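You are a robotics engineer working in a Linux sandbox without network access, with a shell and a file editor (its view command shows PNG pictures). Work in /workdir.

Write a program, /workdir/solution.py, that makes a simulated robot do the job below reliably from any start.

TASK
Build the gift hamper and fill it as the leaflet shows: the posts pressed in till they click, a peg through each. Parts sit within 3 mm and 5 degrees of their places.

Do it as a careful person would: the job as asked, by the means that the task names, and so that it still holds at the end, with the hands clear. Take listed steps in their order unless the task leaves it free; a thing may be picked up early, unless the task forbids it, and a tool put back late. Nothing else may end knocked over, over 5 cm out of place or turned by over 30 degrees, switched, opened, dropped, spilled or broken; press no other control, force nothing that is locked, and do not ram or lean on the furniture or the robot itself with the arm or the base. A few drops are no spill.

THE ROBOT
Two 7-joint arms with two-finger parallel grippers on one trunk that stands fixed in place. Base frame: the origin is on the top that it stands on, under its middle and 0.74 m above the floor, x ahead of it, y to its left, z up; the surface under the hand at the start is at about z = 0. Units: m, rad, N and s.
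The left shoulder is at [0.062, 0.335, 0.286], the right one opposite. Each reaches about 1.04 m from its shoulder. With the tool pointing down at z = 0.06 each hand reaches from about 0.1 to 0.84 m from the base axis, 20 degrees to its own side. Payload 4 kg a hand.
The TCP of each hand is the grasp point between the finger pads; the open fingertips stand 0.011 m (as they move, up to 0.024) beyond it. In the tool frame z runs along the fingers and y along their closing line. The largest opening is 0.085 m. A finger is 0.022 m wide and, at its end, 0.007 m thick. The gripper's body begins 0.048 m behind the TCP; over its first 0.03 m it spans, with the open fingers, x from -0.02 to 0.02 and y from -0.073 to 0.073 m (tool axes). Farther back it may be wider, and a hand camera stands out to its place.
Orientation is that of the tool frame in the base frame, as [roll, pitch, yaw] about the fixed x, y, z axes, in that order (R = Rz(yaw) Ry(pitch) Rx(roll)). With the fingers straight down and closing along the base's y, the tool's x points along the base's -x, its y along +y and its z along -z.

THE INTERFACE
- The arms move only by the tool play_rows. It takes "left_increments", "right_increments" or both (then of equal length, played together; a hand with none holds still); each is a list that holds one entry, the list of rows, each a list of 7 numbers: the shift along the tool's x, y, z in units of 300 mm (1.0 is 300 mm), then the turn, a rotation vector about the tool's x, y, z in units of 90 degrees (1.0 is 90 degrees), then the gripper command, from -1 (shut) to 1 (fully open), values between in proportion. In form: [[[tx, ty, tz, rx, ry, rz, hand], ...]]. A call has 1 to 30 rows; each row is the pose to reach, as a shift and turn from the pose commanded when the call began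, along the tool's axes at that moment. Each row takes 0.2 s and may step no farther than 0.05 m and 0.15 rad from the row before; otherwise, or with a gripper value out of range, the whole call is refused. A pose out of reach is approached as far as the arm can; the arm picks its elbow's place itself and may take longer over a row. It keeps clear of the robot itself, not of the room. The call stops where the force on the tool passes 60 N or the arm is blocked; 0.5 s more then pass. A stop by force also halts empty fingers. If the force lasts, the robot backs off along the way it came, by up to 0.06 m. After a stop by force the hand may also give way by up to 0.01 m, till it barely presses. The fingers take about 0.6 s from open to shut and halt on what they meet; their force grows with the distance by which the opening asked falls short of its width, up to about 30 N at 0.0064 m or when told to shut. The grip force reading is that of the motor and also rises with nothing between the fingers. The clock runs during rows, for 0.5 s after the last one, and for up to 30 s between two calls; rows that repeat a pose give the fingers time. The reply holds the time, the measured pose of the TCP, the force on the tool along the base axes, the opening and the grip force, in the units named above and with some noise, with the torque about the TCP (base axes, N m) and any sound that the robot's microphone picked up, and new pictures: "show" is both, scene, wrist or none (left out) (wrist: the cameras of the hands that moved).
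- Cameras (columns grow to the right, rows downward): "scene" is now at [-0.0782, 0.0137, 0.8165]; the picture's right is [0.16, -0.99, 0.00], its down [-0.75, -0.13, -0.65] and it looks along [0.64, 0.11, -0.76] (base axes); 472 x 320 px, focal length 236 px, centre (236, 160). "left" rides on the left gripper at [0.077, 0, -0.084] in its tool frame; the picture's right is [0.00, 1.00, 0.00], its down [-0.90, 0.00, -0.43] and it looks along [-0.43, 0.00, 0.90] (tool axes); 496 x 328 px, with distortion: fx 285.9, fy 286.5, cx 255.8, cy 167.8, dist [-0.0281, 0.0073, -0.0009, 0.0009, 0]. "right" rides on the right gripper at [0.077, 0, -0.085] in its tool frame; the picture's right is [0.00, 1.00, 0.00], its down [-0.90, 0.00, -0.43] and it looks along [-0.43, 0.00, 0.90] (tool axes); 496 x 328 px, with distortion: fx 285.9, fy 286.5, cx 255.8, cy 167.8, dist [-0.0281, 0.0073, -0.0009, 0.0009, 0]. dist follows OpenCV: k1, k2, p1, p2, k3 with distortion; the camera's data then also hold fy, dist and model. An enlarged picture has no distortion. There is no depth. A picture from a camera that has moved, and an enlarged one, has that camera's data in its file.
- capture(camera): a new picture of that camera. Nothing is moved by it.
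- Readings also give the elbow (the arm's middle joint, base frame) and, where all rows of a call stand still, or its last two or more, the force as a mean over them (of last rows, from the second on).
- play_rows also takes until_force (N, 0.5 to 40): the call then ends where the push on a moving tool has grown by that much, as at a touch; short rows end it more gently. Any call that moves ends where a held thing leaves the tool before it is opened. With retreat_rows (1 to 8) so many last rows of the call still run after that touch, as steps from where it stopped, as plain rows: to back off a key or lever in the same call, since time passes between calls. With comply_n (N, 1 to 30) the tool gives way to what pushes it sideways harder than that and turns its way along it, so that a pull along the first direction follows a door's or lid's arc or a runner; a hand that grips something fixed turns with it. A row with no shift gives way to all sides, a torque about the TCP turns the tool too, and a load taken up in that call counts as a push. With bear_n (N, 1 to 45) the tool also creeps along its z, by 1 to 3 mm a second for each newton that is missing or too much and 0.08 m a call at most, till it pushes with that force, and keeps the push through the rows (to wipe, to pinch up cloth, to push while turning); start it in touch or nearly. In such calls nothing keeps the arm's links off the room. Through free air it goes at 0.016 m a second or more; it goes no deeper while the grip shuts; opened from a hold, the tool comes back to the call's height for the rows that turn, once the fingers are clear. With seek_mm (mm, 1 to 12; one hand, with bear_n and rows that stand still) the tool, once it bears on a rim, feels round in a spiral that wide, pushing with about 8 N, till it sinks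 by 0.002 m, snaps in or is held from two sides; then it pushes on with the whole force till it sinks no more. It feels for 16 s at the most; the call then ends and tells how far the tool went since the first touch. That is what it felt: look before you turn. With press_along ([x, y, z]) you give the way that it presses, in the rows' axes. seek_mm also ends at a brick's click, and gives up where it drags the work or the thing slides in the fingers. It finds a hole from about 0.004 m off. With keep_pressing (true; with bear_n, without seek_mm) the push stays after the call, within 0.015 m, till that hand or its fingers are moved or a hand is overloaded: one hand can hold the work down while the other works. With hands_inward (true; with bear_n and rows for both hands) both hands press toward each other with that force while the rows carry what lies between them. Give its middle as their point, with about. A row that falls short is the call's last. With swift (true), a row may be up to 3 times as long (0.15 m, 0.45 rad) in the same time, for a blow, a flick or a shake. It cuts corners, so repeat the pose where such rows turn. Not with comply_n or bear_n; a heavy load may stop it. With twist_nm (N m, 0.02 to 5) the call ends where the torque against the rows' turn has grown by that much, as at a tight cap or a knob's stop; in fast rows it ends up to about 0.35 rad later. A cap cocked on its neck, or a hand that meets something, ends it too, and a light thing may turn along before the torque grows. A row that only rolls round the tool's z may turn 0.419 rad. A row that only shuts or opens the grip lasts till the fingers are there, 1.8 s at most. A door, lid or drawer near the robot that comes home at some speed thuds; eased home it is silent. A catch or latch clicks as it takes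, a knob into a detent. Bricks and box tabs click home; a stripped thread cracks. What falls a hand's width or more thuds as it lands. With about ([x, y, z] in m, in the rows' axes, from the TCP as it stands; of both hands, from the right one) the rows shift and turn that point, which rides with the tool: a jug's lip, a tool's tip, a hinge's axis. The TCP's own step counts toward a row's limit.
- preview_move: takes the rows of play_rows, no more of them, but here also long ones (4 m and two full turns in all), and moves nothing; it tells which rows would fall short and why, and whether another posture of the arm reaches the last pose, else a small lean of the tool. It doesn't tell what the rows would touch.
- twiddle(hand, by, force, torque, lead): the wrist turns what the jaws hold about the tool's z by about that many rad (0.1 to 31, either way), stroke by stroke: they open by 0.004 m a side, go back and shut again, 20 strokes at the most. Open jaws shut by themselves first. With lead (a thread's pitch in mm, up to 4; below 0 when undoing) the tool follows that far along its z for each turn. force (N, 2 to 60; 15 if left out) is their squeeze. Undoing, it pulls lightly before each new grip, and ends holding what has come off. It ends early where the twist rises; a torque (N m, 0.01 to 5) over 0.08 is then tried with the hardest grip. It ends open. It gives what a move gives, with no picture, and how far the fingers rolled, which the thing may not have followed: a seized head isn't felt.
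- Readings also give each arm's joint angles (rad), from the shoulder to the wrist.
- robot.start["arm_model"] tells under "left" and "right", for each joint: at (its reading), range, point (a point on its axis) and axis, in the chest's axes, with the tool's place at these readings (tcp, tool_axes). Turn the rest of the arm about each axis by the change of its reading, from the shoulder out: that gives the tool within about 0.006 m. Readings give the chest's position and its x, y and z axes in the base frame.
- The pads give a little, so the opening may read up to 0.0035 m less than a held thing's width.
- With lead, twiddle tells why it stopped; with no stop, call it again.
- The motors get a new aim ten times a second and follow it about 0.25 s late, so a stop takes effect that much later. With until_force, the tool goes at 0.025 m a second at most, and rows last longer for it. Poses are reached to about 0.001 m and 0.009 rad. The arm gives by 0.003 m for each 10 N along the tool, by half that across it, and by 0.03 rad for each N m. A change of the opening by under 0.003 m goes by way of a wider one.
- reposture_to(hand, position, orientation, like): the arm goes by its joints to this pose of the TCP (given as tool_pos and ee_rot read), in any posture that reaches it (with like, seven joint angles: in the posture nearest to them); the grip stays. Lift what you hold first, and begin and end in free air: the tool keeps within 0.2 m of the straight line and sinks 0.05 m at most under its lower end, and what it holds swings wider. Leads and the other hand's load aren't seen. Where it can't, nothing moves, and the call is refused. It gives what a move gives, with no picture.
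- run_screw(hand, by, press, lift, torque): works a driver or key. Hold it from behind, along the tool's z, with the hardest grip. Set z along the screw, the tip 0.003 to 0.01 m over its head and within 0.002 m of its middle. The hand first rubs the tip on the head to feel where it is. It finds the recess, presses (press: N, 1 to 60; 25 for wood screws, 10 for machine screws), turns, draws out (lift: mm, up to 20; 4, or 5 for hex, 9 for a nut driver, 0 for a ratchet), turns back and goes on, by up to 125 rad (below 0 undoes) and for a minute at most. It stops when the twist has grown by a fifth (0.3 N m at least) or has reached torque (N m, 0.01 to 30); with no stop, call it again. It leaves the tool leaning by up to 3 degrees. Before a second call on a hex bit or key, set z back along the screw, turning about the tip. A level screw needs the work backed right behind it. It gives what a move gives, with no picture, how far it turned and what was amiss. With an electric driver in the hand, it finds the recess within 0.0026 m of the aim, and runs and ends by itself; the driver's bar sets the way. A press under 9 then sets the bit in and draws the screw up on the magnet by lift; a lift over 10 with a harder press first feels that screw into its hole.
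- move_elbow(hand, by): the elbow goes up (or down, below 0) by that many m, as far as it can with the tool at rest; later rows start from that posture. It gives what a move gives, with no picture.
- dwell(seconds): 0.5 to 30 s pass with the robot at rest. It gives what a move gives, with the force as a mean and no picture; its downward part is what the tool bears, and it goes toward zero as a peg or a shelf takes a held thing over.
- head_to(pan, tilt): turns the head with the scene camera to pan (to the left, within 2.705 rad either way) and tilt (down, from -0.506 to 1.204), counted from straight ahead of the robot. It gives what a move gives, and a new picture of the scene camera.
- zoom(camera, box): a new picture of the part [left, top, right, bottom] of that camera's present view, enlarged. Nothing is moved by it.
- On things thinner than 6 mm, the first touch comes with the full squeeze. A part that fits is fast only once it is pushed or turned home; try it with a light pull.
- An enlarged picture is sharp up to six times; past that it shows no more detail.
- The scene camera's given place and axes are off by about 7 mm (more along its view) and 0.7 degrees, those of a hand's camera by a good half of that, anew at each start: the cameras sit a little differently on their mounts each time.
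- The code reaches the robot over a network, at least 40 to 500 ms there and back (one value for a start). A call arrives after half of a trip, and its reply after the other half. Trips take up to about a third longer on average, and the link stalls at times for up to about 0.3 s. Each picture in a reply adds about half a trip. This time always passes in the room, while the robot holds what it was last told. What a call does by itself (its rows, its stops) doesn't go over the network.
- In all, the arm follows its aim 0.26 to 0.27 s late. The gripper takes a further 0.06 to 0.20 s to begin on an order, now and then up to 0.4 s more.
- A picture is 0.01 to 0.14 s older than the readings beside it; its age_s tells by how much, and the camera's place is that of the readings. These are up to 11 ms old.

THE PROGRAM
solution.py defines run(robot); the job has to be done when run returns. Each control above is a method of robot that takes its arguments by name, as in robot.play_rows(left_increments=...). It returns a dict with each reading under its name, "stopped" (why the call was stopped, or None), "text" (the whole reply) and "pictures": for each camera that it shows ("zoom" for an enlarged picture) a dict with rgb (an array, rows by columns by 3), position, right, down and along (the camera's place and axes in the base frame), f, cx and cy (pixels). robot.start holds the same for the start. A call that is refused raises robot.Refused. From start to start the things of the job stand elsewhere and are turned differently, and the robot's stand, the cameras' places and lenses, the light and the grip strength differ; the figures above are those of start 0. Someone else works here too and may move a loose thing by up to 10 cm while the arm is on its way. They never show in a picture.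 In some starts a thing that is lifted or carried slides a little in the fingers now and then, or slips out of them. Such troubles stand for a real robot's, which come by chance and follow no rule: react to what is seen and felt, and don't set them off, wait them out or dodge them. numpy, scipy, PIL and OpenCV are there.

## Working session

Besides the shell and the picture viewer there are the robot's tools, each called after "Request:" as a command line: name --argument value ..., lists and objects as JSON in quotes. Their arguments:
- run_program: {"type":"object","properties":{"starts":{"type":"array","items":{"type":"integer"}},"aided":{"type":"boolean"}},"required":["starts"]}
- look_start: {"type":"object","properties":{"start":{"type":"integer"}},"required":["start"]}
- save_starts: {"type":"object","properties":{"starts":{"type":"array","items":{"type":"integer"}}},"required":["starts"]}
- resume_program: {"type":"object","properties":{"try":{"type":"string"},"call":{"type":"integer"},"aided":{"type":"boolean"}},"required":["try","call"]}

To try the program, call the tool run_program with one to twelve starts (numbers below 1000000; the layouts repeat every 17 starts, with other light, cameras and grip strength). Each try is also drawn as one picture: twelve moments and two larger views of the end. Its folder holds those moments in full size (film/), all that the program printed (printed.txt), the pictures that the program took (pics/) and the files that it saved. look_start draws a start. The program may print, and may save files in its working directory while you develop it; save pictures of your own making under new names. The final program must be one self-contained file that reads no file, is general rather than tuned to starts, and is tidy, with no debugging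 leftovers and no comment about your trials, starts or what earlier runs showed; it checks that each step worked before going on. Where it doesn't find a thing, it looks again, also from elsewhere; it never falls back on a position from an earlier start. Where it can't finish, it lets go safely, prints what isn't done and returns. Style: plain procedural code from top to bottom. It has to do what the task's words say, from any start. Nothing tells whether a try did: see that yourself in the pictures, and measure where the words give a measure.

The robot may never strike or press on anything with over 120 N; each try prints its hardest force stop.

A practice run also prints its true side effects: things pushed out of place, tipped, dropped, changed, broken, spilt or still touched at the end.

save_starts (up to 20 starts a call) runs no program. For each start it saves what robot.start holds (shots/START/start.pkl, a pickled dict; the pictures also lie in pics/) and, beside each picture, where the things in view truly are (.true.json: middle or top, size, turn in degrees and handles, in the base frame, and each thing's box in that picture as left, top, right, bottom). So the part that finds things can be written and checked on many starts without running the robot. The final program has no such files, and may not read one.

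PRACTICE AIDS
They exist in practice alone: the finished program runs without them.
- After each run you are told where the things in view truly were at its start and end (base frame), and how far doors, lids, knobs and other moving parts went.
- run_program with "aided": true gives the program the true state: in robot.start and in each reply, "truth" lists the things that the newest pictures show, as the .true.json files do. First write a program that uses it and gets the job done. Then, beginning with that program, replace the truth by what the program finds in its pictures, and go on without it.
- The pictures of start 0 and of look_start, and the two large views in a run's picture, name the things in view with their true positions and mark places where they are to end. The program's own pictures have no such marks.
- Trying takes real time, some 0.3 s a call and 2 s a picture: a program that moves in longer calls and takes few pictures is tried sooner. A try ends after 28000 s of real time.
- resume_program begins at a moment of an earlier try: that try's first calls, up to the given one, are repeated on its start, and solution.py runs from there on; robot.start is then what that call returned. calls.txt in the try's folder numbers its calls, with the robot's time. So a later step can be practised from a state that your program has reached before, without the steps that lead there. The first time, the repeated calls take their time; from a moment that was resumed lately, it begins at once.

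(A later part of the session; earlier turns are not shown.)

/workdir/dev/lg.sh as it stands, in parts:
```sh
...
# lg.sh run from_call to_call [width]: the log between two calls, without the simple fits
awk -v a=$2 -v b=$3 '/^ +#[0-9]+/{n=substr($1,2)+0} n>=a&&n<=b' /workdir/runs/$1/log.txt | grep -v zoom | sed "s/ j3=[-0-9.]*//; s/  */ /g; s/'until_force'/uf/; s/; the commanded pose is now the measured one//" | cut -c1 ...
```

```bash
cd /workdir; F='s/ j3=[-0-9.]*//; s/  */ /g; s/{.until_force.: /uf/'; for s in 102 106 109; do echo == $s; grep -m1 -B22 -A22 "did not meet" runs/019_start$s/log.txt | grep -v "zoom\|hamper v\|SETBACK in [st]" | sed "$F" | cut -c1-140 | head -32; done
```

```text
== 102
 #66 t=162 l n=16 [513.1 126.1 142.8] F [0.3, 0.9, 0.7] T [-0.01, 0.02, -0.02] o=3.8/30
 fit[33] long divider v[67] su=0.86 col=0.84 d=[-0.07 0.06 -0.09] [-0.1 0.2 0.6] at [513.7 125.7 112.4]
 fit[34] long divider v[67] su=0.88 col=0.84 d=[ 0.6 0.03 -1.08] [-0.3 0. 1. ] at [513.6 126.3 111.4]
 fit[35] long divider v[67] su=0.87 col=0.85 d=[ 0.59 0.06 -2.66] [-0.4 0.1 0.7] at [513.6 126.3 109.8]
 LOAD moved 0.1mm 1mrad [-0.07 0.06 -0.09] [-0.1 0.2 0.6]
 #68 t=164 l n=4 [512. 125.2 110.4] F [0.4, 0.9, -0.6] T [-0.01, 0.01, 0.01] o=3.8/31
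 fit[36] long divider v[69] su=0.86 col=0.87 d=[-0.04 0.07 -0.08] [-0.1 0.1 0.6] at [513. 124.4 79.8]
 fit[37] long divider v[69] su=0.86 col=0.88 d=[-0.06 0.05 -1.02] [-0.4 0. 1. ] at [513. 124.4 78.9]
 fit[38] long divider v[69] su=0.87 col=0.89 d=[-0.08 0.05 -2.72] [-0.4 -0.1 1. ] at [513. 124.4 77.2]
 LOAD moved 0.0mm 0mrad [0.03 0.01 0. ] [-0. -0.1 0. ]
 fit[40] deep tray v[51, 67, 69] su=0.95 col=0.91 d=[0.02 0.01 0.01] [0. 0.2 0.4] at [512.9 125.1 11.1]
 #70 t=166 l n=2 [512.2 125.7 108.2] F [0.1, -0.1, -0.3] T [0.01, 0.01, -0.02] o=3.8/30
 #71 t=168 l n=2 [512.2 125.7 108.3] F [-0.4, 0.4, -0.3] T [0.0, 0.0, 0.01] o=3.8/30
 #72 t=169 l n=2 [512.6 126. 107.2] F [0.2, -0.9, -0.1] T [0.0, 0.01, 0.01] o=3.8/30
 lined up [ 0.2 -0.04 0.41] [-3.6 -0.2 2.6]
 > thread long divider cpu 38
 > square_up long divider cpu 38
 #73 t=170 l n=2 [507.5 125.1 109.2] F [3.9, 1.2, 2.7] T [0.04, -0.17, -0.02] o=3.8/31
 #74 t=175 l n=20 uf7} [507. 125.2 95. ] F [3.0, 1.2, 1.5] T [0.02, -0.1, -0.02] o=3.8/30
 > recover cpu 38
 > put_aside cpu 38
 > set_down cpu 38
 #75 t=178 l n=10 [547.3 219.7 117.4] F [-0.5, 0.0, 0.2] T [0.02, 0.01, 0.0] o=3.8/30
 #76 t=181 l n=10 [571.1 299.2 70.9] F [0.1, 0.3, -0.5] T [0.01, 0.02, -0.03] o=3.8/30
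 fit[41] long divider v[77] su=0.86 col=0.89 d=[ 0. 0.05 -0.11] [-0.1 0.7 1.1] at [571. 299.3 40.5]
 fit[42] long divider v[77] su=0.87 col=0.90 d=[ 0.01 0.03 -1.37] [-0.2 0. 1.7] at [571. 299.2 39.2]
 fit[43] long divider v[77] su=0.89 col=0.91 d=[-0.04 0.03 -3.7 ] [-0.3 0.1 1.9] at [571. 299.2 36.9]
 LOAD moved 0.1mm 1mrad [ 0.04 -0.02 -0.03] [0. 0.5 0.5]
 #78 t=183 l n=3 [570.3 299.5 40.9] F [0.0, -0.2, -0.4] T [-0.05, -0.01, -0.01] o=3.8/30
 #79 t=185 l n=11 uf3} [571. 299.5 39.4] F [-0.4, 1.4, -0.9] T [0.01, -0.02, 0.0] o=3.8/31 stopped in row 5 (left hand): UF
 > let_go cpu 38
 #80 t=187 l n=1 [571.1 299.5 39.3] F [-0.1, -1.3, -0.5] T [0.0, -0.06, 0.0] o=7.9/0
== 106
 #310 t=576 l n=11 [551.1 126.3 183.9] F [0.3, -0.8, -0.4] T [0.02, 0.01, -0.01] o=4.0/35
 fit[223] plain divider v[311] su=0.59 col=0.92 d=[0.03 0.06 0.01] [-0.6 0. 1.1] at [551.2 126.3 148.9]
 fit[224] plain divider v[311] su=0.64 col=0.92 d=[-0.31 0.01 0.25] [-2.5 -0. 2.4] at [551.1 126.7 149.1]
 fit[225] plain divider v[311] su=0.63 col=0.90 d=[-0.71 0.09 3.58] [-2.3 -0.1 1.8] at [551.2 127.1 152.4]
 LOAD moved 0.2mm 0mrad [-0.09 -0.16 -0.01] [0.3 0. 0.2]
 #312 t=578 l n=4 [552.3 127.1 150.8] F [0.1, 0.0, 0.6] T [0.0, 0.0, -0.03] o=4.0/35
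 fit[226] plain divider v[313] su=0.64 col=0.92 d=[ 0.22 0.14 -0.02] [-0.7 0.3 2.1] at [551.8 126.7 115.9]
 fit[227] plain divider v[313] su=0.65 col=0.92 d=[ 0.46 0.03 -0.16] [-2.8 0. 4.4] at [551.7 126.4 115.7]
 fit[228] plain divider v[313] su=0.69 col=0.93 d=[-0.28 0.06 0.78] [-3. 0. 4.1] at [551.7 127.2 116.7]
 LOAD moved 0.2mm 1mrad [ 0.18 0.08 -0.03] [-0.1 0.3 1. ]
 fit[230] shallow tray v[298, 311, 313] su=0.85 col=0.95 d=[-0.02 0.03 0.02] [0.7 0.1 0.4] at [526.5 125.8 64.8]
 #314 t=580 l n=2 [552.3 126.9 147.6] F [0.1, -0.4, -0.9] T [-0.01, 0.01, -0.01] o=4.0/34
 #315 t=581 l n=2 [552.4 128. 147.9] F [-0.8, 0.3, -0.6] T [-0.02, -0.01, 0.02] o=4.0/35
 #316 t=582 l n=2 [551.5 127.7 147.4] F [0.9, 0.7, -0.4] T [0.02, 0.0, -0.05] o=4.0/34
 lined up [-0.22 0.23 0.36] [ 1.3 2.6 -1.9]
 > thread plain divider cpu 65
 > square_up plain divider cpu 65
 #317 t=584 l n=2 [559.6 127.8 147.4] F [0.2, 0.5, 0.2] T [0.0, 0.01, 0.0] o=4.0/35
 #318 t=588 l n=21 uf7} [560.2 126.9 137. ] F [-1.2, -0.8, 4.3] T [0.3, 0.04, 0.06] o=4.0/35
 > recover cpu 65
 > put_aside cpu 65
 > set_down cpu 65
 #319 t=592 l n=11 [573.5 240.5 171.3] F [-1.3, 0.1, -0.1] T [-0.03, 0.0, -0.01] o=4.0/35
 #320 t=594 l n=10 [568.8 298.5 74.8] F [0.0, -0.5, -0.2] T [0.03, -0.03, -0.01] o=4.0/35
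 fit[231] plain divider v[321] su=0.83 col=0.88 d=[0.01 0.11 0.03] [-0.5 -0. 1.4] at [568.8 298.3 40.1]
 fit[232] plain divider v[321] su=0.87 col=0.88 d=[0.09 0.07 0.52] [-2. -0. 2.8] at [568.8 298.3 40.6]
 fit[233] plain divider v[321] su=0.89 col=0.88 d=[0.36 0.1 2.33] [-3.2 0. 3.3] at [569.1 298.3 42.4]
 LOAD moved 0.2mm 1mrad [-0.2 -0.03 0.05] [ 0.2 -0.4 -0.7]
 #322 t=596 l n=3 [570.1 301.1 45.3] F [-0.2, 0.6, -0.1] T [-0.02, 0.04, 0.04] o=4.0/35
 #323 t=598 l n=11 uf3} [569.9 300.7 38.4] F [0.2, -0.1, 0.5] T [0.01, -0.04, -0.01] o=4.0/35 stopped in row 8 (left hand): UF
 > let_go cpu 65
 #324 t=600 l n=1 [569.9 300.7 38.4] F [0.2, 0.0, 0.2] T [-0.02, 0.01, -0.02] o=8.0/0
== 109
 fit[267] plain divider v[545] su=0.69 col=0.80 d=[ 0.01 -0.15 0.06] [-1.8 0.2 0.4] at [514.9 156. 147.2]
 fit[268] plain divider v[545] su=0.68 col=0.80 d=[ 0.24 -0.19 1.11] [-5.4 0. 0.9] at [514.7 156. 148.2]
 fit[269] plain divider v[545] su=0.68 col=0.85 d=[ 0.05 -0.18 4.96] [-4.7 0.1 0.8] at [514.9 156. 152.1]
 LOAD moved 0.1mm 0mrad [-0.03 -0.11 -0.01] [-0. -0. -0.2]
 #546 t=796 l n=4 [512.3 157.3 149.4] F [-0.4, 0.7, 0.0] T [-0.01, -0.01, -0.02] o=4.1/34
 fit[270] plain divider v[547] su=0.74 col=0.79 d=[ 0.04 -0.13 0.05] [-1.5 0.2 0.3] at [512.9 157.1 115.4]
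 fit[271] plain divider v[547] su=0.76 col=0.80 d=[ 0.37 -0.18 0.91] [-4.4 0. 0.6] at [512.5 157.1 116.2]
 fit[272] plain divider v[547] su=0.78 col=0.84 d=[ 0.82 -0.17 5.5 ] [-3.6 0.1 0.6] at [512.1 157.1 120.8]
 LOAD moved 0.0mm 0mrad [ 0.03 0.01 -0.01] [ 0.3 -0.1 -0.1]
 fit[274] shallow tray v[530, 545, 547] su=0.84 col=0.92 d=[-0. 0.01 0.01] [ 0.2 -0.1 0.6] at [514.9 132.3 65. ]
 #548 t=798 l n=2 [513.6 157.6 146.3] F [0.1, 0.5, -0.2] T [0.01, -0.02, -0.01] o=4.1/34
 #549 t=799 l n=2 [514.2 158. 147.8] F [0.2, -0.4, 0.1] T [0.02, -0.02, -0.02] o=4.1/34
 #550 t=800 l n=2 [514.1 157.9 147.6] F [0.6, 0.4, -0.2] T [-0.01, -0.01, -0.02] o=4.1/34
 #551 t=801 l n=2 [514.2 157.9 146.4] F [0.3, 0.2, -0.6] T [0.01, -0.01, -0.02] o=4.1/34
 lined up [-0.31 -0.42 0.86] [-0.9 -1.4 0.9]
 > thread plain divider cpu 72
 > square_up plain divider cpu 72
 #552 t=802 l n=2 [514.8 149.8 146.6] F [0.8, 0.1, -0.8] T [0.03, 0.0, -0.03] o=4.1/34
 #553 t=807 l n=21 uf7} [515.7 149.5 136.3] F [-0.8, -0.1, 5.3] T [0.04, 0.37, -0.02] o=4.1/34
 > recover cpu 72
 > put_aside cpu 72
 > set_down cpu 73
 #554 t=810 l n=12 [571.2 299.9 71.8] F [0.6, 0.2, 0.1] T [0.0, 0.02, -0.01] o=4.1/33
 fit[275] plain divider v[555] su=0.79 col=0.77 d=[ 0.09 -0.1 0.07] [-1.7 0.3 0.5] at [572. 300.1 37.3]
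 fit[276] plain divider v[555] su=0.80 col=0.78 d=[ 0.17 -0.13 0.73] [-4.3 0. 1.1] at [571.9 300.2 38. ]
 fit[277] plain divider v[555] su=0.80 col=0.81 d=[ 0.14 -0.13 2.63] [-3.6 0. 1.1] at [571.9 300.2 39.9]
 LOAD moved 0.1mm 0mrad [0.05 0.04 0.01] [-0.2 0.1 0.2]
 #556 t=811 l n=3 [569.2 301. 45.6] F [1.1, 0.3, -0.7] T [0.01, 0.01, 0.01] o=4.1/34
 #557 t=814 l n=11 uf3} [569. 300.4 35.6] F [0.4, -0.8, 0.7] T [-0.01, -0.03, -0.01] o=4.1/34 stopped in row 9 (left hand): UF
 > let_go cpu 73
 #558 t=815 l n=1 [569.1 300.4 35.5] F [0.1, -1.0, 0.1] T [0.02, 0.01, 0.01] o=7.9/0
 #559 t=816 l n=5 [568.2 301. 96.9] F [0.4, -0.8, 0.3] T [0.0, -0.03, 0.01] o=7.9/0
```

```bash
cd /workdir; wc -l src/*; cat mk.sh; cat dev/tail.py; cat dev/edit1.py; df -h /workdir | tail -1; du -sh runs
```

```text
    90 src/10_geometry.py
   159 src/20_arm.py
   166 src/30_shapes.py
   274 src/40_vision.py
    83 src/50_finding.py
   104 src/55_detect.py
   178 src/57_locate.py
   122 src/60_clear.py
   263 src/65_plan.py
    38 src/68_steps.py
   301 src/70_sight.py
   285 src/80_handle.py
   153 src/90_main.py
  2216 total
#!/bin/bash
cd /workdir; cat src/*.py "$@" > solution.py; python3 -m py_compile solution.py


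# ================= development instrumentation
import pickle, traceback, time as _time
np.set_printoptions(suppress=True, linewidth=220)
_LOG = open("log.txt", "w"); _FITS = []; _N = [0]; _VIEWS = {}; _SNAP = {}; _CALLS = []; _HUNTS = []
def L(*a): print(*a, file=_LOG, flush=True)
def V6(d): return f"{(d[:3,3]*1000).round(2)} {(turn_of(d)*1000).round(1)}"
def _state(): return pickle.dumps({k: v for k, v in STATE.items() if k != "reply"})
class _Proxy:
    def __init__(s, r): s.r = r; s.start = r.start; s.Refused = r.Refused
    def __getattr__(s, name):
        def f(**k):
            h = k.get("hand") or k.get("camera") or ("left" if "left_increments" in k else "right")
            try: r = getattr(s.r, name)(**k)
            except s.r.Refused as e:
                L("   REFUSED", name, e); raise
            _N[0] += 1
            if name in ("zoom", "capture"): L(f"   #{_N[0]} {name} {h} {k.get('box')}"); return r
            rows = k.get(h + "_increments", [[]])[0]
            extra = [l for l in r["text"].split("\n") if l and not l.startswith(("left_", "right_", "chest", "head", "time", "left joints", "right joints"))]
            extra = [l.replace("the force on the tool changed by as much as was asked; the commanded pose now lies on the row's line, as far along as the tool got", "UF") for l in extra]
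            _CALLS.append((name, k, {a: b for a, b in r.items() if a not in ("pictures", "text")}))
            opts = {a: (np.round(b, 2).tolist()) for a, b in k.items() if "incre" not in a and a not in ("hand", "like", "position", "orientation", "show")}
            if h in HANDS:
              L(f"   #{_N[0]} t={r['time']:.0f} {h[0]} {'n='+str(len(rows)) if rows else name}", opts or "", (np.array(r[h+'_tool_pos'])*1000).round(1), "F", r[h+"_force"], "T", r[h+"_ft_torque"], f"o={r[h+'_opening']*1000:.1f}/{r[h+'_grasp_force']:.0f} j3={r[h+'_joint angles'][2]:.2f}", *extra)
            return r
        return f
_look = look
def look(robot, hand, *things):
    v = _look(robot, hand, *things); v["n"] = _N[0]
    _VIEWS[v["n"]] = {k: (x.astype(np.uint8) if k == "image" else x) for k, x in v.items()}
    return v
_fit = fit; _QUIET = [0]
def fit(kind, place, views, spread, others=(), frame=None):
    p, su = _fit(kind, place, views, spread, others, frame)
    if not _QUIET[0] and "n" in views[0]:
        cm = colour_match(kind, p, views[0], list(others)) if "colour" in SHAPES[kind] else 1
        L(f"  fit[{len(_FITS)}] {kind} v{[v['n'] for v in views]} su={su:.2f} col={cm:.2f} d={V6(inverse(place) @ p)} at {(p[:3,3]*1000).round(1)}")
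        _FITS.append(dict(kind=kind, start=place, pose=p, views=[v["n"] for v in views], blockers=[v["blockers"] for v in views], others=list(others), spread=spread, frame=frame, shape=SHAPES[kind] if kind == "hamper" else None))
    return p, su
def _quiet(f):
    def g(*a, **k):
        _QUIET[0] += 1
        try: return f(*a, **k)
        finally: _QUIET[0] -= 1
    return g
detect, detect_dividers, fit_mounts, seat_camera, judge, find_hamper = map(_quiet, (detect, detect_dividers, fit_mounts, seat_camera, judge, find_hamper))
def _traced(f):
    def g(*a, **k):
        L(" >", f.__name__, *[x["kind"] for x in a if isinstance(x, dict) and "kind" in x],
          *[f"{x['hand']} cost={x['cost']:.1f} open={x['opening']*1000:.0f} grasp={V6(x['pose'])}" for x in a if isinstance(x, dict) and "aim" in x], f"cpu {_time.process_time():.0f}")
        try: return f(*a, **k)
        except Setback as e:
            L(" ! SETBACK in", f.__name__, e); raise
    return g
for _n in ("take", "seat_part", "set_down", "let_go", "survey", "recover", "enter", "push_home", "aim_at_seat", "press_down", "centre_bar", "centre_peg", "press_on", "take_off", "put_aside", "choose", "overview", "click_home", "withdraw",
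           "hunt", "hand_over", "thread", "square_up", "turn_upright", "look_round"):
    if _n in globals(): globals()[_n] = _traced(globals()[_n])
_line_up = line_up
def line_up(robot, hand, target, *a):
    _line_up(robot, hand, target, *a)
    L("  lined up", V6(inverse(target) @ tool(hand)))
_sight_seated = sight_seated
def sight_seated(robot, part, job):
    v = _sight_seated(robot, part, job)
    L(f" SEATED {part['kind']} miss={miss_of(part, job)*1000:.1f}", V6(inverse(seat_of(job)) @ part["pose"]))
    return v
_add = add_to_hamper
def add_to_hamper(part, job, views):
    _add(part, job, views)
    L(" PLAY", *[V6(p["play"]) for p in built("deep tray", "shallow tray", "lid")])
_sight_load = sight_load
def sight_load(robot, hand):
    b = STATE[hand]["in hand"]; v = _sight_load(robot, hand)
    L(f" LOAD moved {apart(b, STATE[hand]['in hand'])[0]*1000:.1f}mm {apart(b, STATE[hand]['in hand'])[1]*1000:.0f}mrad", V6(inverse(b) @ STATE[hand]["in hand"])); return v
_locate = locate
def locate(kind, views, region, known, hints):
    p, m = _locate(kind, views, region, known, hints)
    L(f" LOCATE[{len(_HUNTS)}] {kind} v{[v['n'] for v in views]} merit={m:.3f} middle {(middle_of(kind, p)*1000).round(1)} z-row {p[2,:3].round(2)}")
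    _HUNTS.append(dict(kind=kind, views=[(v["n"], v["tool"]) for v in views], region=region, known=known, hints=hints, pose=p, merit=m, state=_state()))
    return p, m
_survey = survey
def survey(robot, lookouts):
    L("  missing before", [p["kind"] for p in STATE["parts"] if p["pose"] is None])
    _survey(robot, lookouts)
    L("  missing after", [p["kind"] for p in STATE["parts"] if p["pose"] is None])
_choose = choose; _CHOICES = []
def choose(robot, job):
    _CHOICES.append((_N[0], job, _state())); return _choose(robot, job)
_do_step = do_step
def do_step(robot, job):
    n = [j is job for j in ALL_STEPS].index(True)
    L(f"STEP {n} {job['kind']} call {_N[0]} cpu {_time.process_time():.0f}")
    _SNAP.setdefault(n, (_N[0], _state()))
    return _do_step(robot, job)
ALL_STEPS = list(STEPS)
_run = run
def run(robot):
    robot = _Proxy(robot)
    try:
        dev_run(robot) if "dev_run" in globals() else _run(robot)
    except Exception:
        L(traceback.format_exc()); print(traceback.format_exc()[-100:])
    L("END call", _N[0], "cpu", _time.process_time())
    pickle.dump(dict(calls=_CALLS, fits=_FITS, views=_VIEWS, snap=_SNAP, hunts=_HUNTS, choices=_CHOICES, state={k: v for k, v in STATE.items() if k != "reply"}), open("log.pkl", "wb"))
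def sub(name,*pairs):
    p=f'/workdir/src/{name}.py';s=open(p).read()
    for a,b in zip(pairs[::2],pairs[1::2]):
        assert s.count(a)==1,(name,s.count(a),a)
        s=s.replace(a,b)
    open(p,'w').write(s)
def cut(name,a,b,new=''):
    "replace from the start of a up to the start of b (None: the end)"
    p=f'/workdir/src/{name}.py';s=open(p).read()
    assert s.count(a)==1,(name,s.count(a),a)
    i=s.index(a);j=len(s) if b is None else s.index(b,i+1)
    open(p,'w').write(s[:i]+new+s[j:])
/dev/vda        252G  7.8G   74G  10% /
5.9G	runs
```

```bash
cd /workdir; cat src/10_geometry* src/20_arm* src/30_shapes*
```

```text
"""Builds the gift hamper of the leaflet and fills it.

Every part is found in the wrist cameras' pictures by fitting the edges of its shape, is gripped,
measured again in the hand, set into its place by sight and feel, and checked there.
Poses are 4 x 4 matrices in the base frame, in metres; the parts' drawings are in millimetres.
"""
import itertools

import cv2
import numpy as np
from scipy.optimize import linear_sum_assignment
from scipy.spatial.transform import Rotation

MM = 0.001
HANDS = ("left", "right")
UP = np.array([0.0, 0.0, 1.0])
STATE = {}  # the robot's last reply, the arms' and cameras' models, and what is known of the parts


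class Setback(Exception):
    """A step did not work; it may be tried again."""


# ---------------------------------------------------------------- poses

def pose(position=(0, 0, 0), turn=(0, 0, 0)):
    """The pose with this position and rotation vector."""
    matrix = np.eye(4)
    matrix[:3, :3] = cv2.Rodrigues(np.array(turn, float))[0]
    matrix[:3, 3] = position
    return matrix


def flat(x, y, z=0.0, yaw=0.0):
    return pose((x, y, z), (0, 0, yaw))


def inverse(matrix):
    return np.linalg.inv(matrix)


def apply(matrix, points):
    return np.asarray(points) @ matrix[:3, :3].T + matrix[:3, 3]


def turn_of(matrix):
    return Rotation.from_matrix(matrix[:3, :3]).as_rotvec()


def yaw_of(matrix):
    return np.arctan2(matrix[1, 0], matrix[0, 0])


def moved(matrix, shift):
    """The same pose, shifted along the base's axes."""
    return pose(shift) @ matrix


def raised(matrix, height):
    return moved(matrix, height * UP)


def apart(first, second):
    """The distance and the angle between two poses."""
    return norm(first[:3, 3] - second[:3, 3]), norm(turn_of(inverse(first) @ second))


def between(start, end, part):
    """The pose this part of the way from the start to the end."""
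    return moved(start @ pose(turn=part * turn_of(inverse(start) @ end)), part * (end - start)[:3, 3])


def norm(vector, axis=None):
    return np.linalg.norm(vector, axis=axis)


def unit(vector):
    return vector / norm(vector)


def about(point, turn):
    """The turn about this point."""
    return pose(point, turn) @ pose(-np.asarray(point))


def pointing_down(position, yaw=0.0, lean=0.0):
    """A tool pose with the camera on the side that yaw points to; lean swings the fingers that way."""
    return flat(*position, yaw) @ pose(turn=(0, -lean, 0)) @ np.diag([1.0, -1.0, -1.0, 1.0])


# ---------------------------------------------------------------- the arms' kinematics

WRIST = 0.3095  # from the wrist's bending joint to the TCP
REACH = 0.728  # from the shoulder to that joint, with the elbow still a little bent


def read_arms(start):
    chest = np.array(start["chest position"])
    for hand in HANDS:
        model = start["arm_model"][hand]
        axes = np.array(model["axis"])
        tcp = pose(chest + model["tcp"], Rotation.from_matrix(np.transpose(model["tool_axes"])).as_rotvec())
        STATE[hand] = {"at": np.array(model["at"]), "range": np.array(model["range"]), "tcp": tcp,
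                       "points": chest + model["point"], "axes": axes / norm(axes, 1)[:, None],
                       "asked": 0.0853, "held": None, "mount": np.eye(4)}


def forward(hand, angles):
    """The tool's pose, and each joint's point and axis, at these joint angles."""
    arm = STATE[hand]
    turn, shift, points, axes = np.eye(3), np.zeros(3), [], []
    for point, axis, change in zip(arm["points"], arm["axes"], angles - arm["at"]):
        points.append(turn @ point + shift)
        axes.append(turn @ axis)
        turn = turn @ cv2.Rodrigues(axis * change)[0]
        shift = points[-1] - turn @ point
    whole = np.eye(4)
    whole[:3, :3], whole[:3, 3] = turn, shift
    return whole @ arm["tcp"], np.array(points), np.array(axes)


def stretch(hand, target):
    """How far the wrist is from the shoulder when the tool is at the target."""
    return norm(apply(target, (0, 0, -WRIST)) - STATE[hand]["points"][1])


def posture(hand, target):
    """Joint angles with the elbow up that put the tool at the target, or None."""
    if not 0.3 < stretch(hand, target) < REACH:
        return None
    arm = STATE[hand]
    wrist = apply(target, (0, 0, -WRIST)) - arm["points"][1]
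    angles = np.array([np.arctan2(wrist[1], wrist[0]) * arm["axes"][0][2], 0.7, 0.0, 1.3, 0.0, 1.1, 0.0])
    now, _, axes = forward(hand, angles)
    angles[6] = turn_of(target @ inverse(now)) @ axes[6]
    for _ in range(40):
        now, points, axes = forward(hand, angles)
        error = np.r_[target[:3, 3] - now[:3, 3], 0.3 * turn_of(target @ inverse(now))]
        if norm(error) < 0.5 * MM:
            angles[6] = (angles[6] + np.pi) % (2 * np.pi) - np.pi
            inside = np.minimum(angles - arm["range"][:, 0], arm["range"][:, 1] - angles)
            return angles if inside.min() > 0.12 and abs(angles[6]) < 2.75 and angles[5] > 0.15 else None
        jacobian = np.vstack([np.cross(axes, now[:3, 3] - points).T, 0.3 * axes.T])
        jacobian[:, 2] = 0
        step = jacobian.T @ np.linalg.solve(jacobian @ jacobian.T + 2e-5 * np.eye(6), error)
        angles = angles + step * min(1.0, 0.4 / np.abs(step).max())
    return None


# ---------------------------------------------------------------- moving

FULL_OPENING = 0.0853


def reading(hand, name):
    return np.array(STATE["reply"][hand + "_" + name])


def take_reply(reply):
    STATE["reply"] = reply
    STATE["clicked"] = STATE.get("clicked") or any(sound in str(reply.get("heard")) for sound in ("snap", "click"))
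    for hand in HANDS:
        turn = Rotation.from_euler("xyz", reading(hand, "ee_rot")).as_rotvec()
        STATE[hand]["tool"] = pose(reading(hand, "tool_pos"), turn)
    return reply


def tool(hand):
    return STATE[hand]["tool"]


def other_hand(hand):
    return HANDS[1 - HANDS.index(hand)]


def load_pose(hand):
    return tool(hand) @ STATE[hand]["in hand"]


def holding_at(hand, place):
    """The tool's pose that has the held part at this pose."""
    return place @ inverse(STATE[hand]["in hand"])


def tip_length(opening):
    """How far the fingertips stand beyond the TCP."""
    return np.interp(opening, (0.0, 0.012, 0.0211, 0.032, 0.0425, 0.053, 0.0642, 0.075, 0.0853),
                     (23.9, 24.2, 24.1, 23.3, 22.1, 20.3, 18.0, 14.8, 10.8)) * MM


def play(robot, hand, poses, **options):
    """Plays these tool poses as rows; returns the last reply."""
    back = inverse(tool(hand))
    grip = 2 * STATE[hand]["asked"] / FULL_OPENING - 1
    rows = [[*map(float, (back @ p)[:3, 3] / 0.3), *map(float, turn_of(back @ p) / (np.pi / 2)), float(grip)]
            for p in poses]
    reply = take_reply(robot.play_rows(**{hand + "_increments": [rows]}, **options))
    for holder in HANDS:
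        part, slipped = STATE[holder]["held"], holder == hand and "left the tool" in str(reply["stopped"])
        if part and (slipped or reading(holder, "opening") < 0.0015):
            STATE[holder]["held"] = None
            lose(part, load_pose(holder))
            set_opening(robot, holder, STATE[holder]["width"])
            raise Setback(f"the {part['kind']} slipped out of the fingers")
    return reply


def lose(part, place):
    """Notes that the part may lie anyhow near this pose."""
    part.update({"pose": None, "lost at": place})


def line(start, end, step=0.03):
    """The rows of a straight move."""
    count = int(np.max(np.divide(apart(start, end), (step, 0.13)))) + 1
    return [between(start, end, part) for part in np.arange(1, count + 1) / count]


def follow(robot, hand, rows):
    """Plays any number of rows through free air."""
    for first in range(0, len(rows), 28):
        ahead = rows[first:first + 28]
        reply = play(robot, hand, (line(tool(hand), ahead[0], 0.045) + ahead[1:])[:30])
        if reply["stopped"]:
            raise Setback("a move was stopped: " + reply["stopped"])


def shift_to(robot, hand, target):
    follow(robot, hand, line(tool(hand), target, 0.015) + [target])


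def raise_elbow(robot, hand):
    """The arm lets its elbow sink as it goes; the plans count on an elbow that is up."""
    if abs(reading(hand, "joint angles")[2]) > 0.45:
        take_reply(robot.move_elbow(hand=hand, by=0.1))


def repose(robot, hand, target):
    """Takes the arm to the target by its joints, into the posture with the elbow up."""
    take_reply(robot.reposture_to(hand=hand, position=target[:3, 3].tolist(), like=posture(hand, target).tolist(),
                                  orientation=Rotation.from_matrix(target[:3, :3]).as_euler("xyz").tolist()))


def set_opening(robot, hand, opening):
    if opening != STATE[hand]["asked"]:
        STATE[hand]["asked"] = opening
        play(robot, hand, [tool(hand)])


# ---------------------------------------------------------------- the parts' shapes

ROUNDING = 0.15  # the edges are eased, so that they show a little inside the drawing


def block(length, width, bottom, top, x=0.0, y=0.0):
    return [(x - length / 2, y - width / 2, bottom), (x + length / 2, y + width / 2, top)]


def corners(low, high):
    return np.array(list(itertools.product(*zip(low, high))))


def carve(blocks, cuts):
    """The boxes that fill the blocks less the cuts, and their outer edges as (from, to, outward)."""
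    blocks, cuts = np.array(blocks, float).reshape(-1, 2, 3), np.array(cuts, float).reshape(-1, 2, 3)
    planes = [np.unique(np.r_[blocks[..., a].ravel(), cuts[..., a].ravel()]) for a in range(3)]
    middles = np.stack(np.meshgrid(*[(p[1:] + p[:-1]) / 2 for p in planes], indexing="ij"), -1)[..., None, :]
    full = [((middles > b[:, 0]) & (middles < b[:, 1])).all(-1).any(-1) for b in (blocks, cuts)]
    full = full[0] & ~full[1]
    edges = []
    for a, b, c in ((0, 1, 2), (1, 2, 0), (2, 0, 1)):
        cells = np.pad(full.transpose(a, b, c), 1)
        for j, k in itertools.product(range(len(planes[b])), range(len(planes[c]))):
            round_edge = cells[:, j:j + 2, k:k + 2].reshape(-1, 4)
            corner = np.where(round_edge.sum(1) == 1, round_edge.argmax(1), -1)
            for which, run_of in itertools.groupby(range(len(corner)), corner.__getitem__):
                if which >= 0:
                    run_of, edge = list(run_of), np.zeros((3, 3))
                    edge[:2, a] = planes[a][run_of[0] - 1], planes[a][run_of[-1]]
                    edge[:, b] = planes[b][j], planes[b][j], 1 - 2 * (which // 2)
                    edge[:, c] = planes[c][k], planes[c][k], 1 - 2 * (which % 2)
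                    edges.append(edge)
    boxes = []
    for cell in np.argwhere(full):
        if full[tuple(cell)]:
            end = cell + 1
            for a in range(3):
                while end[a] < full.shape[a] and full[tuple(map(slice, cell, end + np.eye(3, dtype=int)[a]))].all():
                    end[a] += 1
            full[tuple(map(slice, cell, end))] = False
            boxes.append([[planes[a][i[a]] for a in range(3)] for i in (cell, end)])
    return boxes, edges


def outline(corners, height):
    """The edges of a level polygon round the part's middle."""
    corners = np.c_[corners, np.full(len(corners), height)]
    return [np.array([a, b, np.r_[(a + b)[:2] / norm((a + b)[:2]), 1]])
            for a, b in zip(corners, np.roll(corners, -1, 0))]


def ring(radius, height):
    angles = np.linspace(0, 2 * np.pi, 48, endpoint=False)
    return outline(radius * np.c_[np.cos(angles), np.sin(angles)], height)


def disc(radius, bottom, top):
    """Boxes that nearly fill a cylinder."""
    return [block(2 * radius * np.cos(a), 2 * radius * np.sin(a), bottom, top) for a in (0.3, 0.62, 0.95, 1.27)]


def shape(colour, blocks=(), cuts=(), fill=(), lines=(), face=None, spacing=2.0):
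    """A part as it lies on the table: points along its edges, and boxes that fill it."""
    boxes, edges = carve(blocks, cuts) if blocks else ([], [])
    points, tangents, outward = [], [], []
    for a, b, out in edges + list(lines):
        count = max(1, int((norm(b - a) - 1) / spacing))
        for part in (np.arange(count) + 1) / (count + 1):
            points.append(a + part * (b - a) - ROUNDING * out)
            tangents.append((b - a) / norm(b - a))
            outward.append(out)
    boxes = np.array(list(boxes) + list(fill)) * MM
    inside = np.random.default_rng(0).uniform(boxes[:, 0].min(0), boxes[:, 1].max(0), (4000, 1, 3))
    inside = inside[((inside > boxes[:, 0]) & (inside < boxes[:, 1])).all(2).any(1), 0]
    return {"colour": colour, "colours": {colour}, "inside": inside[:150], "skin": inside[:150], "boxes": boxes,
            "points": np.array(points) * MM, "tangents": np.array(tangents), "outward": np.array(outward),
            "corners": corners(boxes[:, 0].min(0), boxes[:, 1].max(0)),
            "face": boxes[:, 1, 2].max() if face is None else face * MM}


def tray(height, grooves):
    return shape("bamboo", [block(160, 124, 5, height), block(147, 111, 0, 5)],
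                 [block(148, 112, 9, height)] + [block(a, b, 9, height, x) for a, b, x in grooves], spacing=3)


def tea_bar(colour):
    """A box with a white label, of which the middle part is the same either way round."""
    return shape(colour, [block(104, 43, 0, 24)], lines=[np.array([(-20, y, 24.15), (20, y, 24.15), UP]) for y in (-14, 14)])


def lid():
    """A board with a foot, a knob and a printed border."""
    border = [outline(np.multiply(((-1, -1), (1, -1), (1, 1), (-1, 1)), (72 + side, 53.4 + side)), 11.65)
              for side in (-0.4, 0.7)]
    return shape("bamboo", [block(160, 124, 5, 11.5), block(147, 111, 0, 5)], fill=disc(9, 11.5, 28.5),
                 lines=sum(border, []), face=11.5, spacing=3)


def jar(colour, honey):
    model = shape(colour, fill=disc(23.6, 3.5, 27) + disc(19.6, 0, 41.7), face=42,
                  lines=ring(20, 42) + ring(20.1, 33) + ring(24, 3.5))
    return {**model, "colours": {colour, honey}, "skin": model["skin"] * (0.75, 0.75, 0) + 0.042 * UP}


def peg():
    """A square bar with tapered tips."""
    half, tip = 4.65, 2.8
    eighth = (((0, half, half), (19.6, half, half), (0, 1, 1)), ((19.6, half, half), (25, tip, tip), (0.3, 1, 1)),
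              ((25, 0, tip), (25, tip, tip), (1, 0, 1)), ((25, tip, 0), (25, tip, tip), (1, 1, 0)))
    return shape("bamboo", fill=[block(39, 9, 0, 9), block(50, 5.4, 1.8, 7.2)], spacing=0.7,
                 lines=[np.multiply(edge, signs) + np.outer((4.5, 4.5, 0), UP)
                        for edge in eighth for signs in itertools.product((-1, 1), repeat=3)])


def finger_pads():
    """The sharp edges of the open fingers' pads, in the tool's frame."""
    lines = (((10.8, 49.5, -25), (10.8, 49.5, 5)), ((10.8, 44.37, -25), (10.8, 44.37, 5)),
             ((10.8, 44.7, -26.2), (10.8, 49.2, -26.2)), ((-11.2, 42.85, -20), (-11.2, 42.85, 6)),
             ((-7, 42.85, 11.3), (7, 42.85, 11.3)))
    return shape("charcoal", fill=[block(20, 20, -90, -80)], spacing=1,
                 lines=[np.array([a, b, (0, 0, 0)]) * (1, side, 1) for a, b in lines for side in (-1, 1)])


def leaflet_stand():
    """A board that leans back from its foot, on a base plate."""
    foot, top, back = ([(x, y, z) for y in (-213, 213)] for x, z in ((0, 3), (150, 262), (195, 3)))
    lines = [foot, top, back, *zip(foot, top), *zip(foot, back)]
    steps = [[(0.57 * z - 10, -225, z), (160, 225, z + 38)] for z in range(0, 266, 38)]
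    return shape("white", fill=steps + [block(215, 450, 0, 4, 97)], spacing=8,
                 lines=[np.array([a, b, (0, 0, 0)]) for a, b in lines])


POST_X = 88  # the mortises, from the plinth's middle
POST_TOP = np.array([93, 0, 6]) * MM
SLOTS = (-39, -13, 13, 39)  # the rack's slots, from its middle
SHAPES = {
    "pads": finger_pads(),
    "stand": leaflet_stand(),
    "rack": shape("charcoal", [block(140, 104, 0, 14)], [block(140, 5, 5, 14, 0, y) for y in SLOTS], spacing=4),
    "plinth": shape("rosewood", [block(210, 140, 0, 16)],
                    [block(148.4, 112.4, 11, 16)] + [block(12.6, 22.6, 4, 16, x) for x in (-POST_X, POST_X)],
                    spacing=3),
    "deep tray": tray(59, [(154, 5, 0), (5, 118, 0)]),
    "shallow tray": tray(41, [(5, 118, -25.3), (5, 118, 25.3)]),
    "long divider": shape("rosewood", [block(153, 4, 0, 30)], [block(5, 4, 15, 30)]),
    "short divider": shape("rosewood", [block(117, 4, 0, 30)], [block(5, 4, 0, 15)]),
    "plain divider": shape("bamboo", [block(117, 4, 0, 25)]),
    "dark jar": jar("red", "brown"),
    "pale jar": jar("yellow", "yellow"),
    "red bar": tea_bar("red"),
    "green bar": tea_bar("green"),
    "blue bar": tea_bar("blue"),
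    "lid": lid(),
    "post": shape("rosewood", [block(186, 22, 0, 12), block(140, 34, 0, 12, -11)], [block(10.4, 10, 0, 12, 78.2)]),
    "rail": shape("rosewood", [block(220, 34, 0, 14)], [block(13.2, 23.2, 0, 14, x) for x in (-POST_X, POST_X)]),
    "peg": peg(),
}


def middle_of(kind, place=np.eye(4)):
    return apply(place, SHAPES[kind]["corners"].mean(0))


def turned_over(kind):
    return about(middle_of(kind), (np.pi, 0, 0))
```

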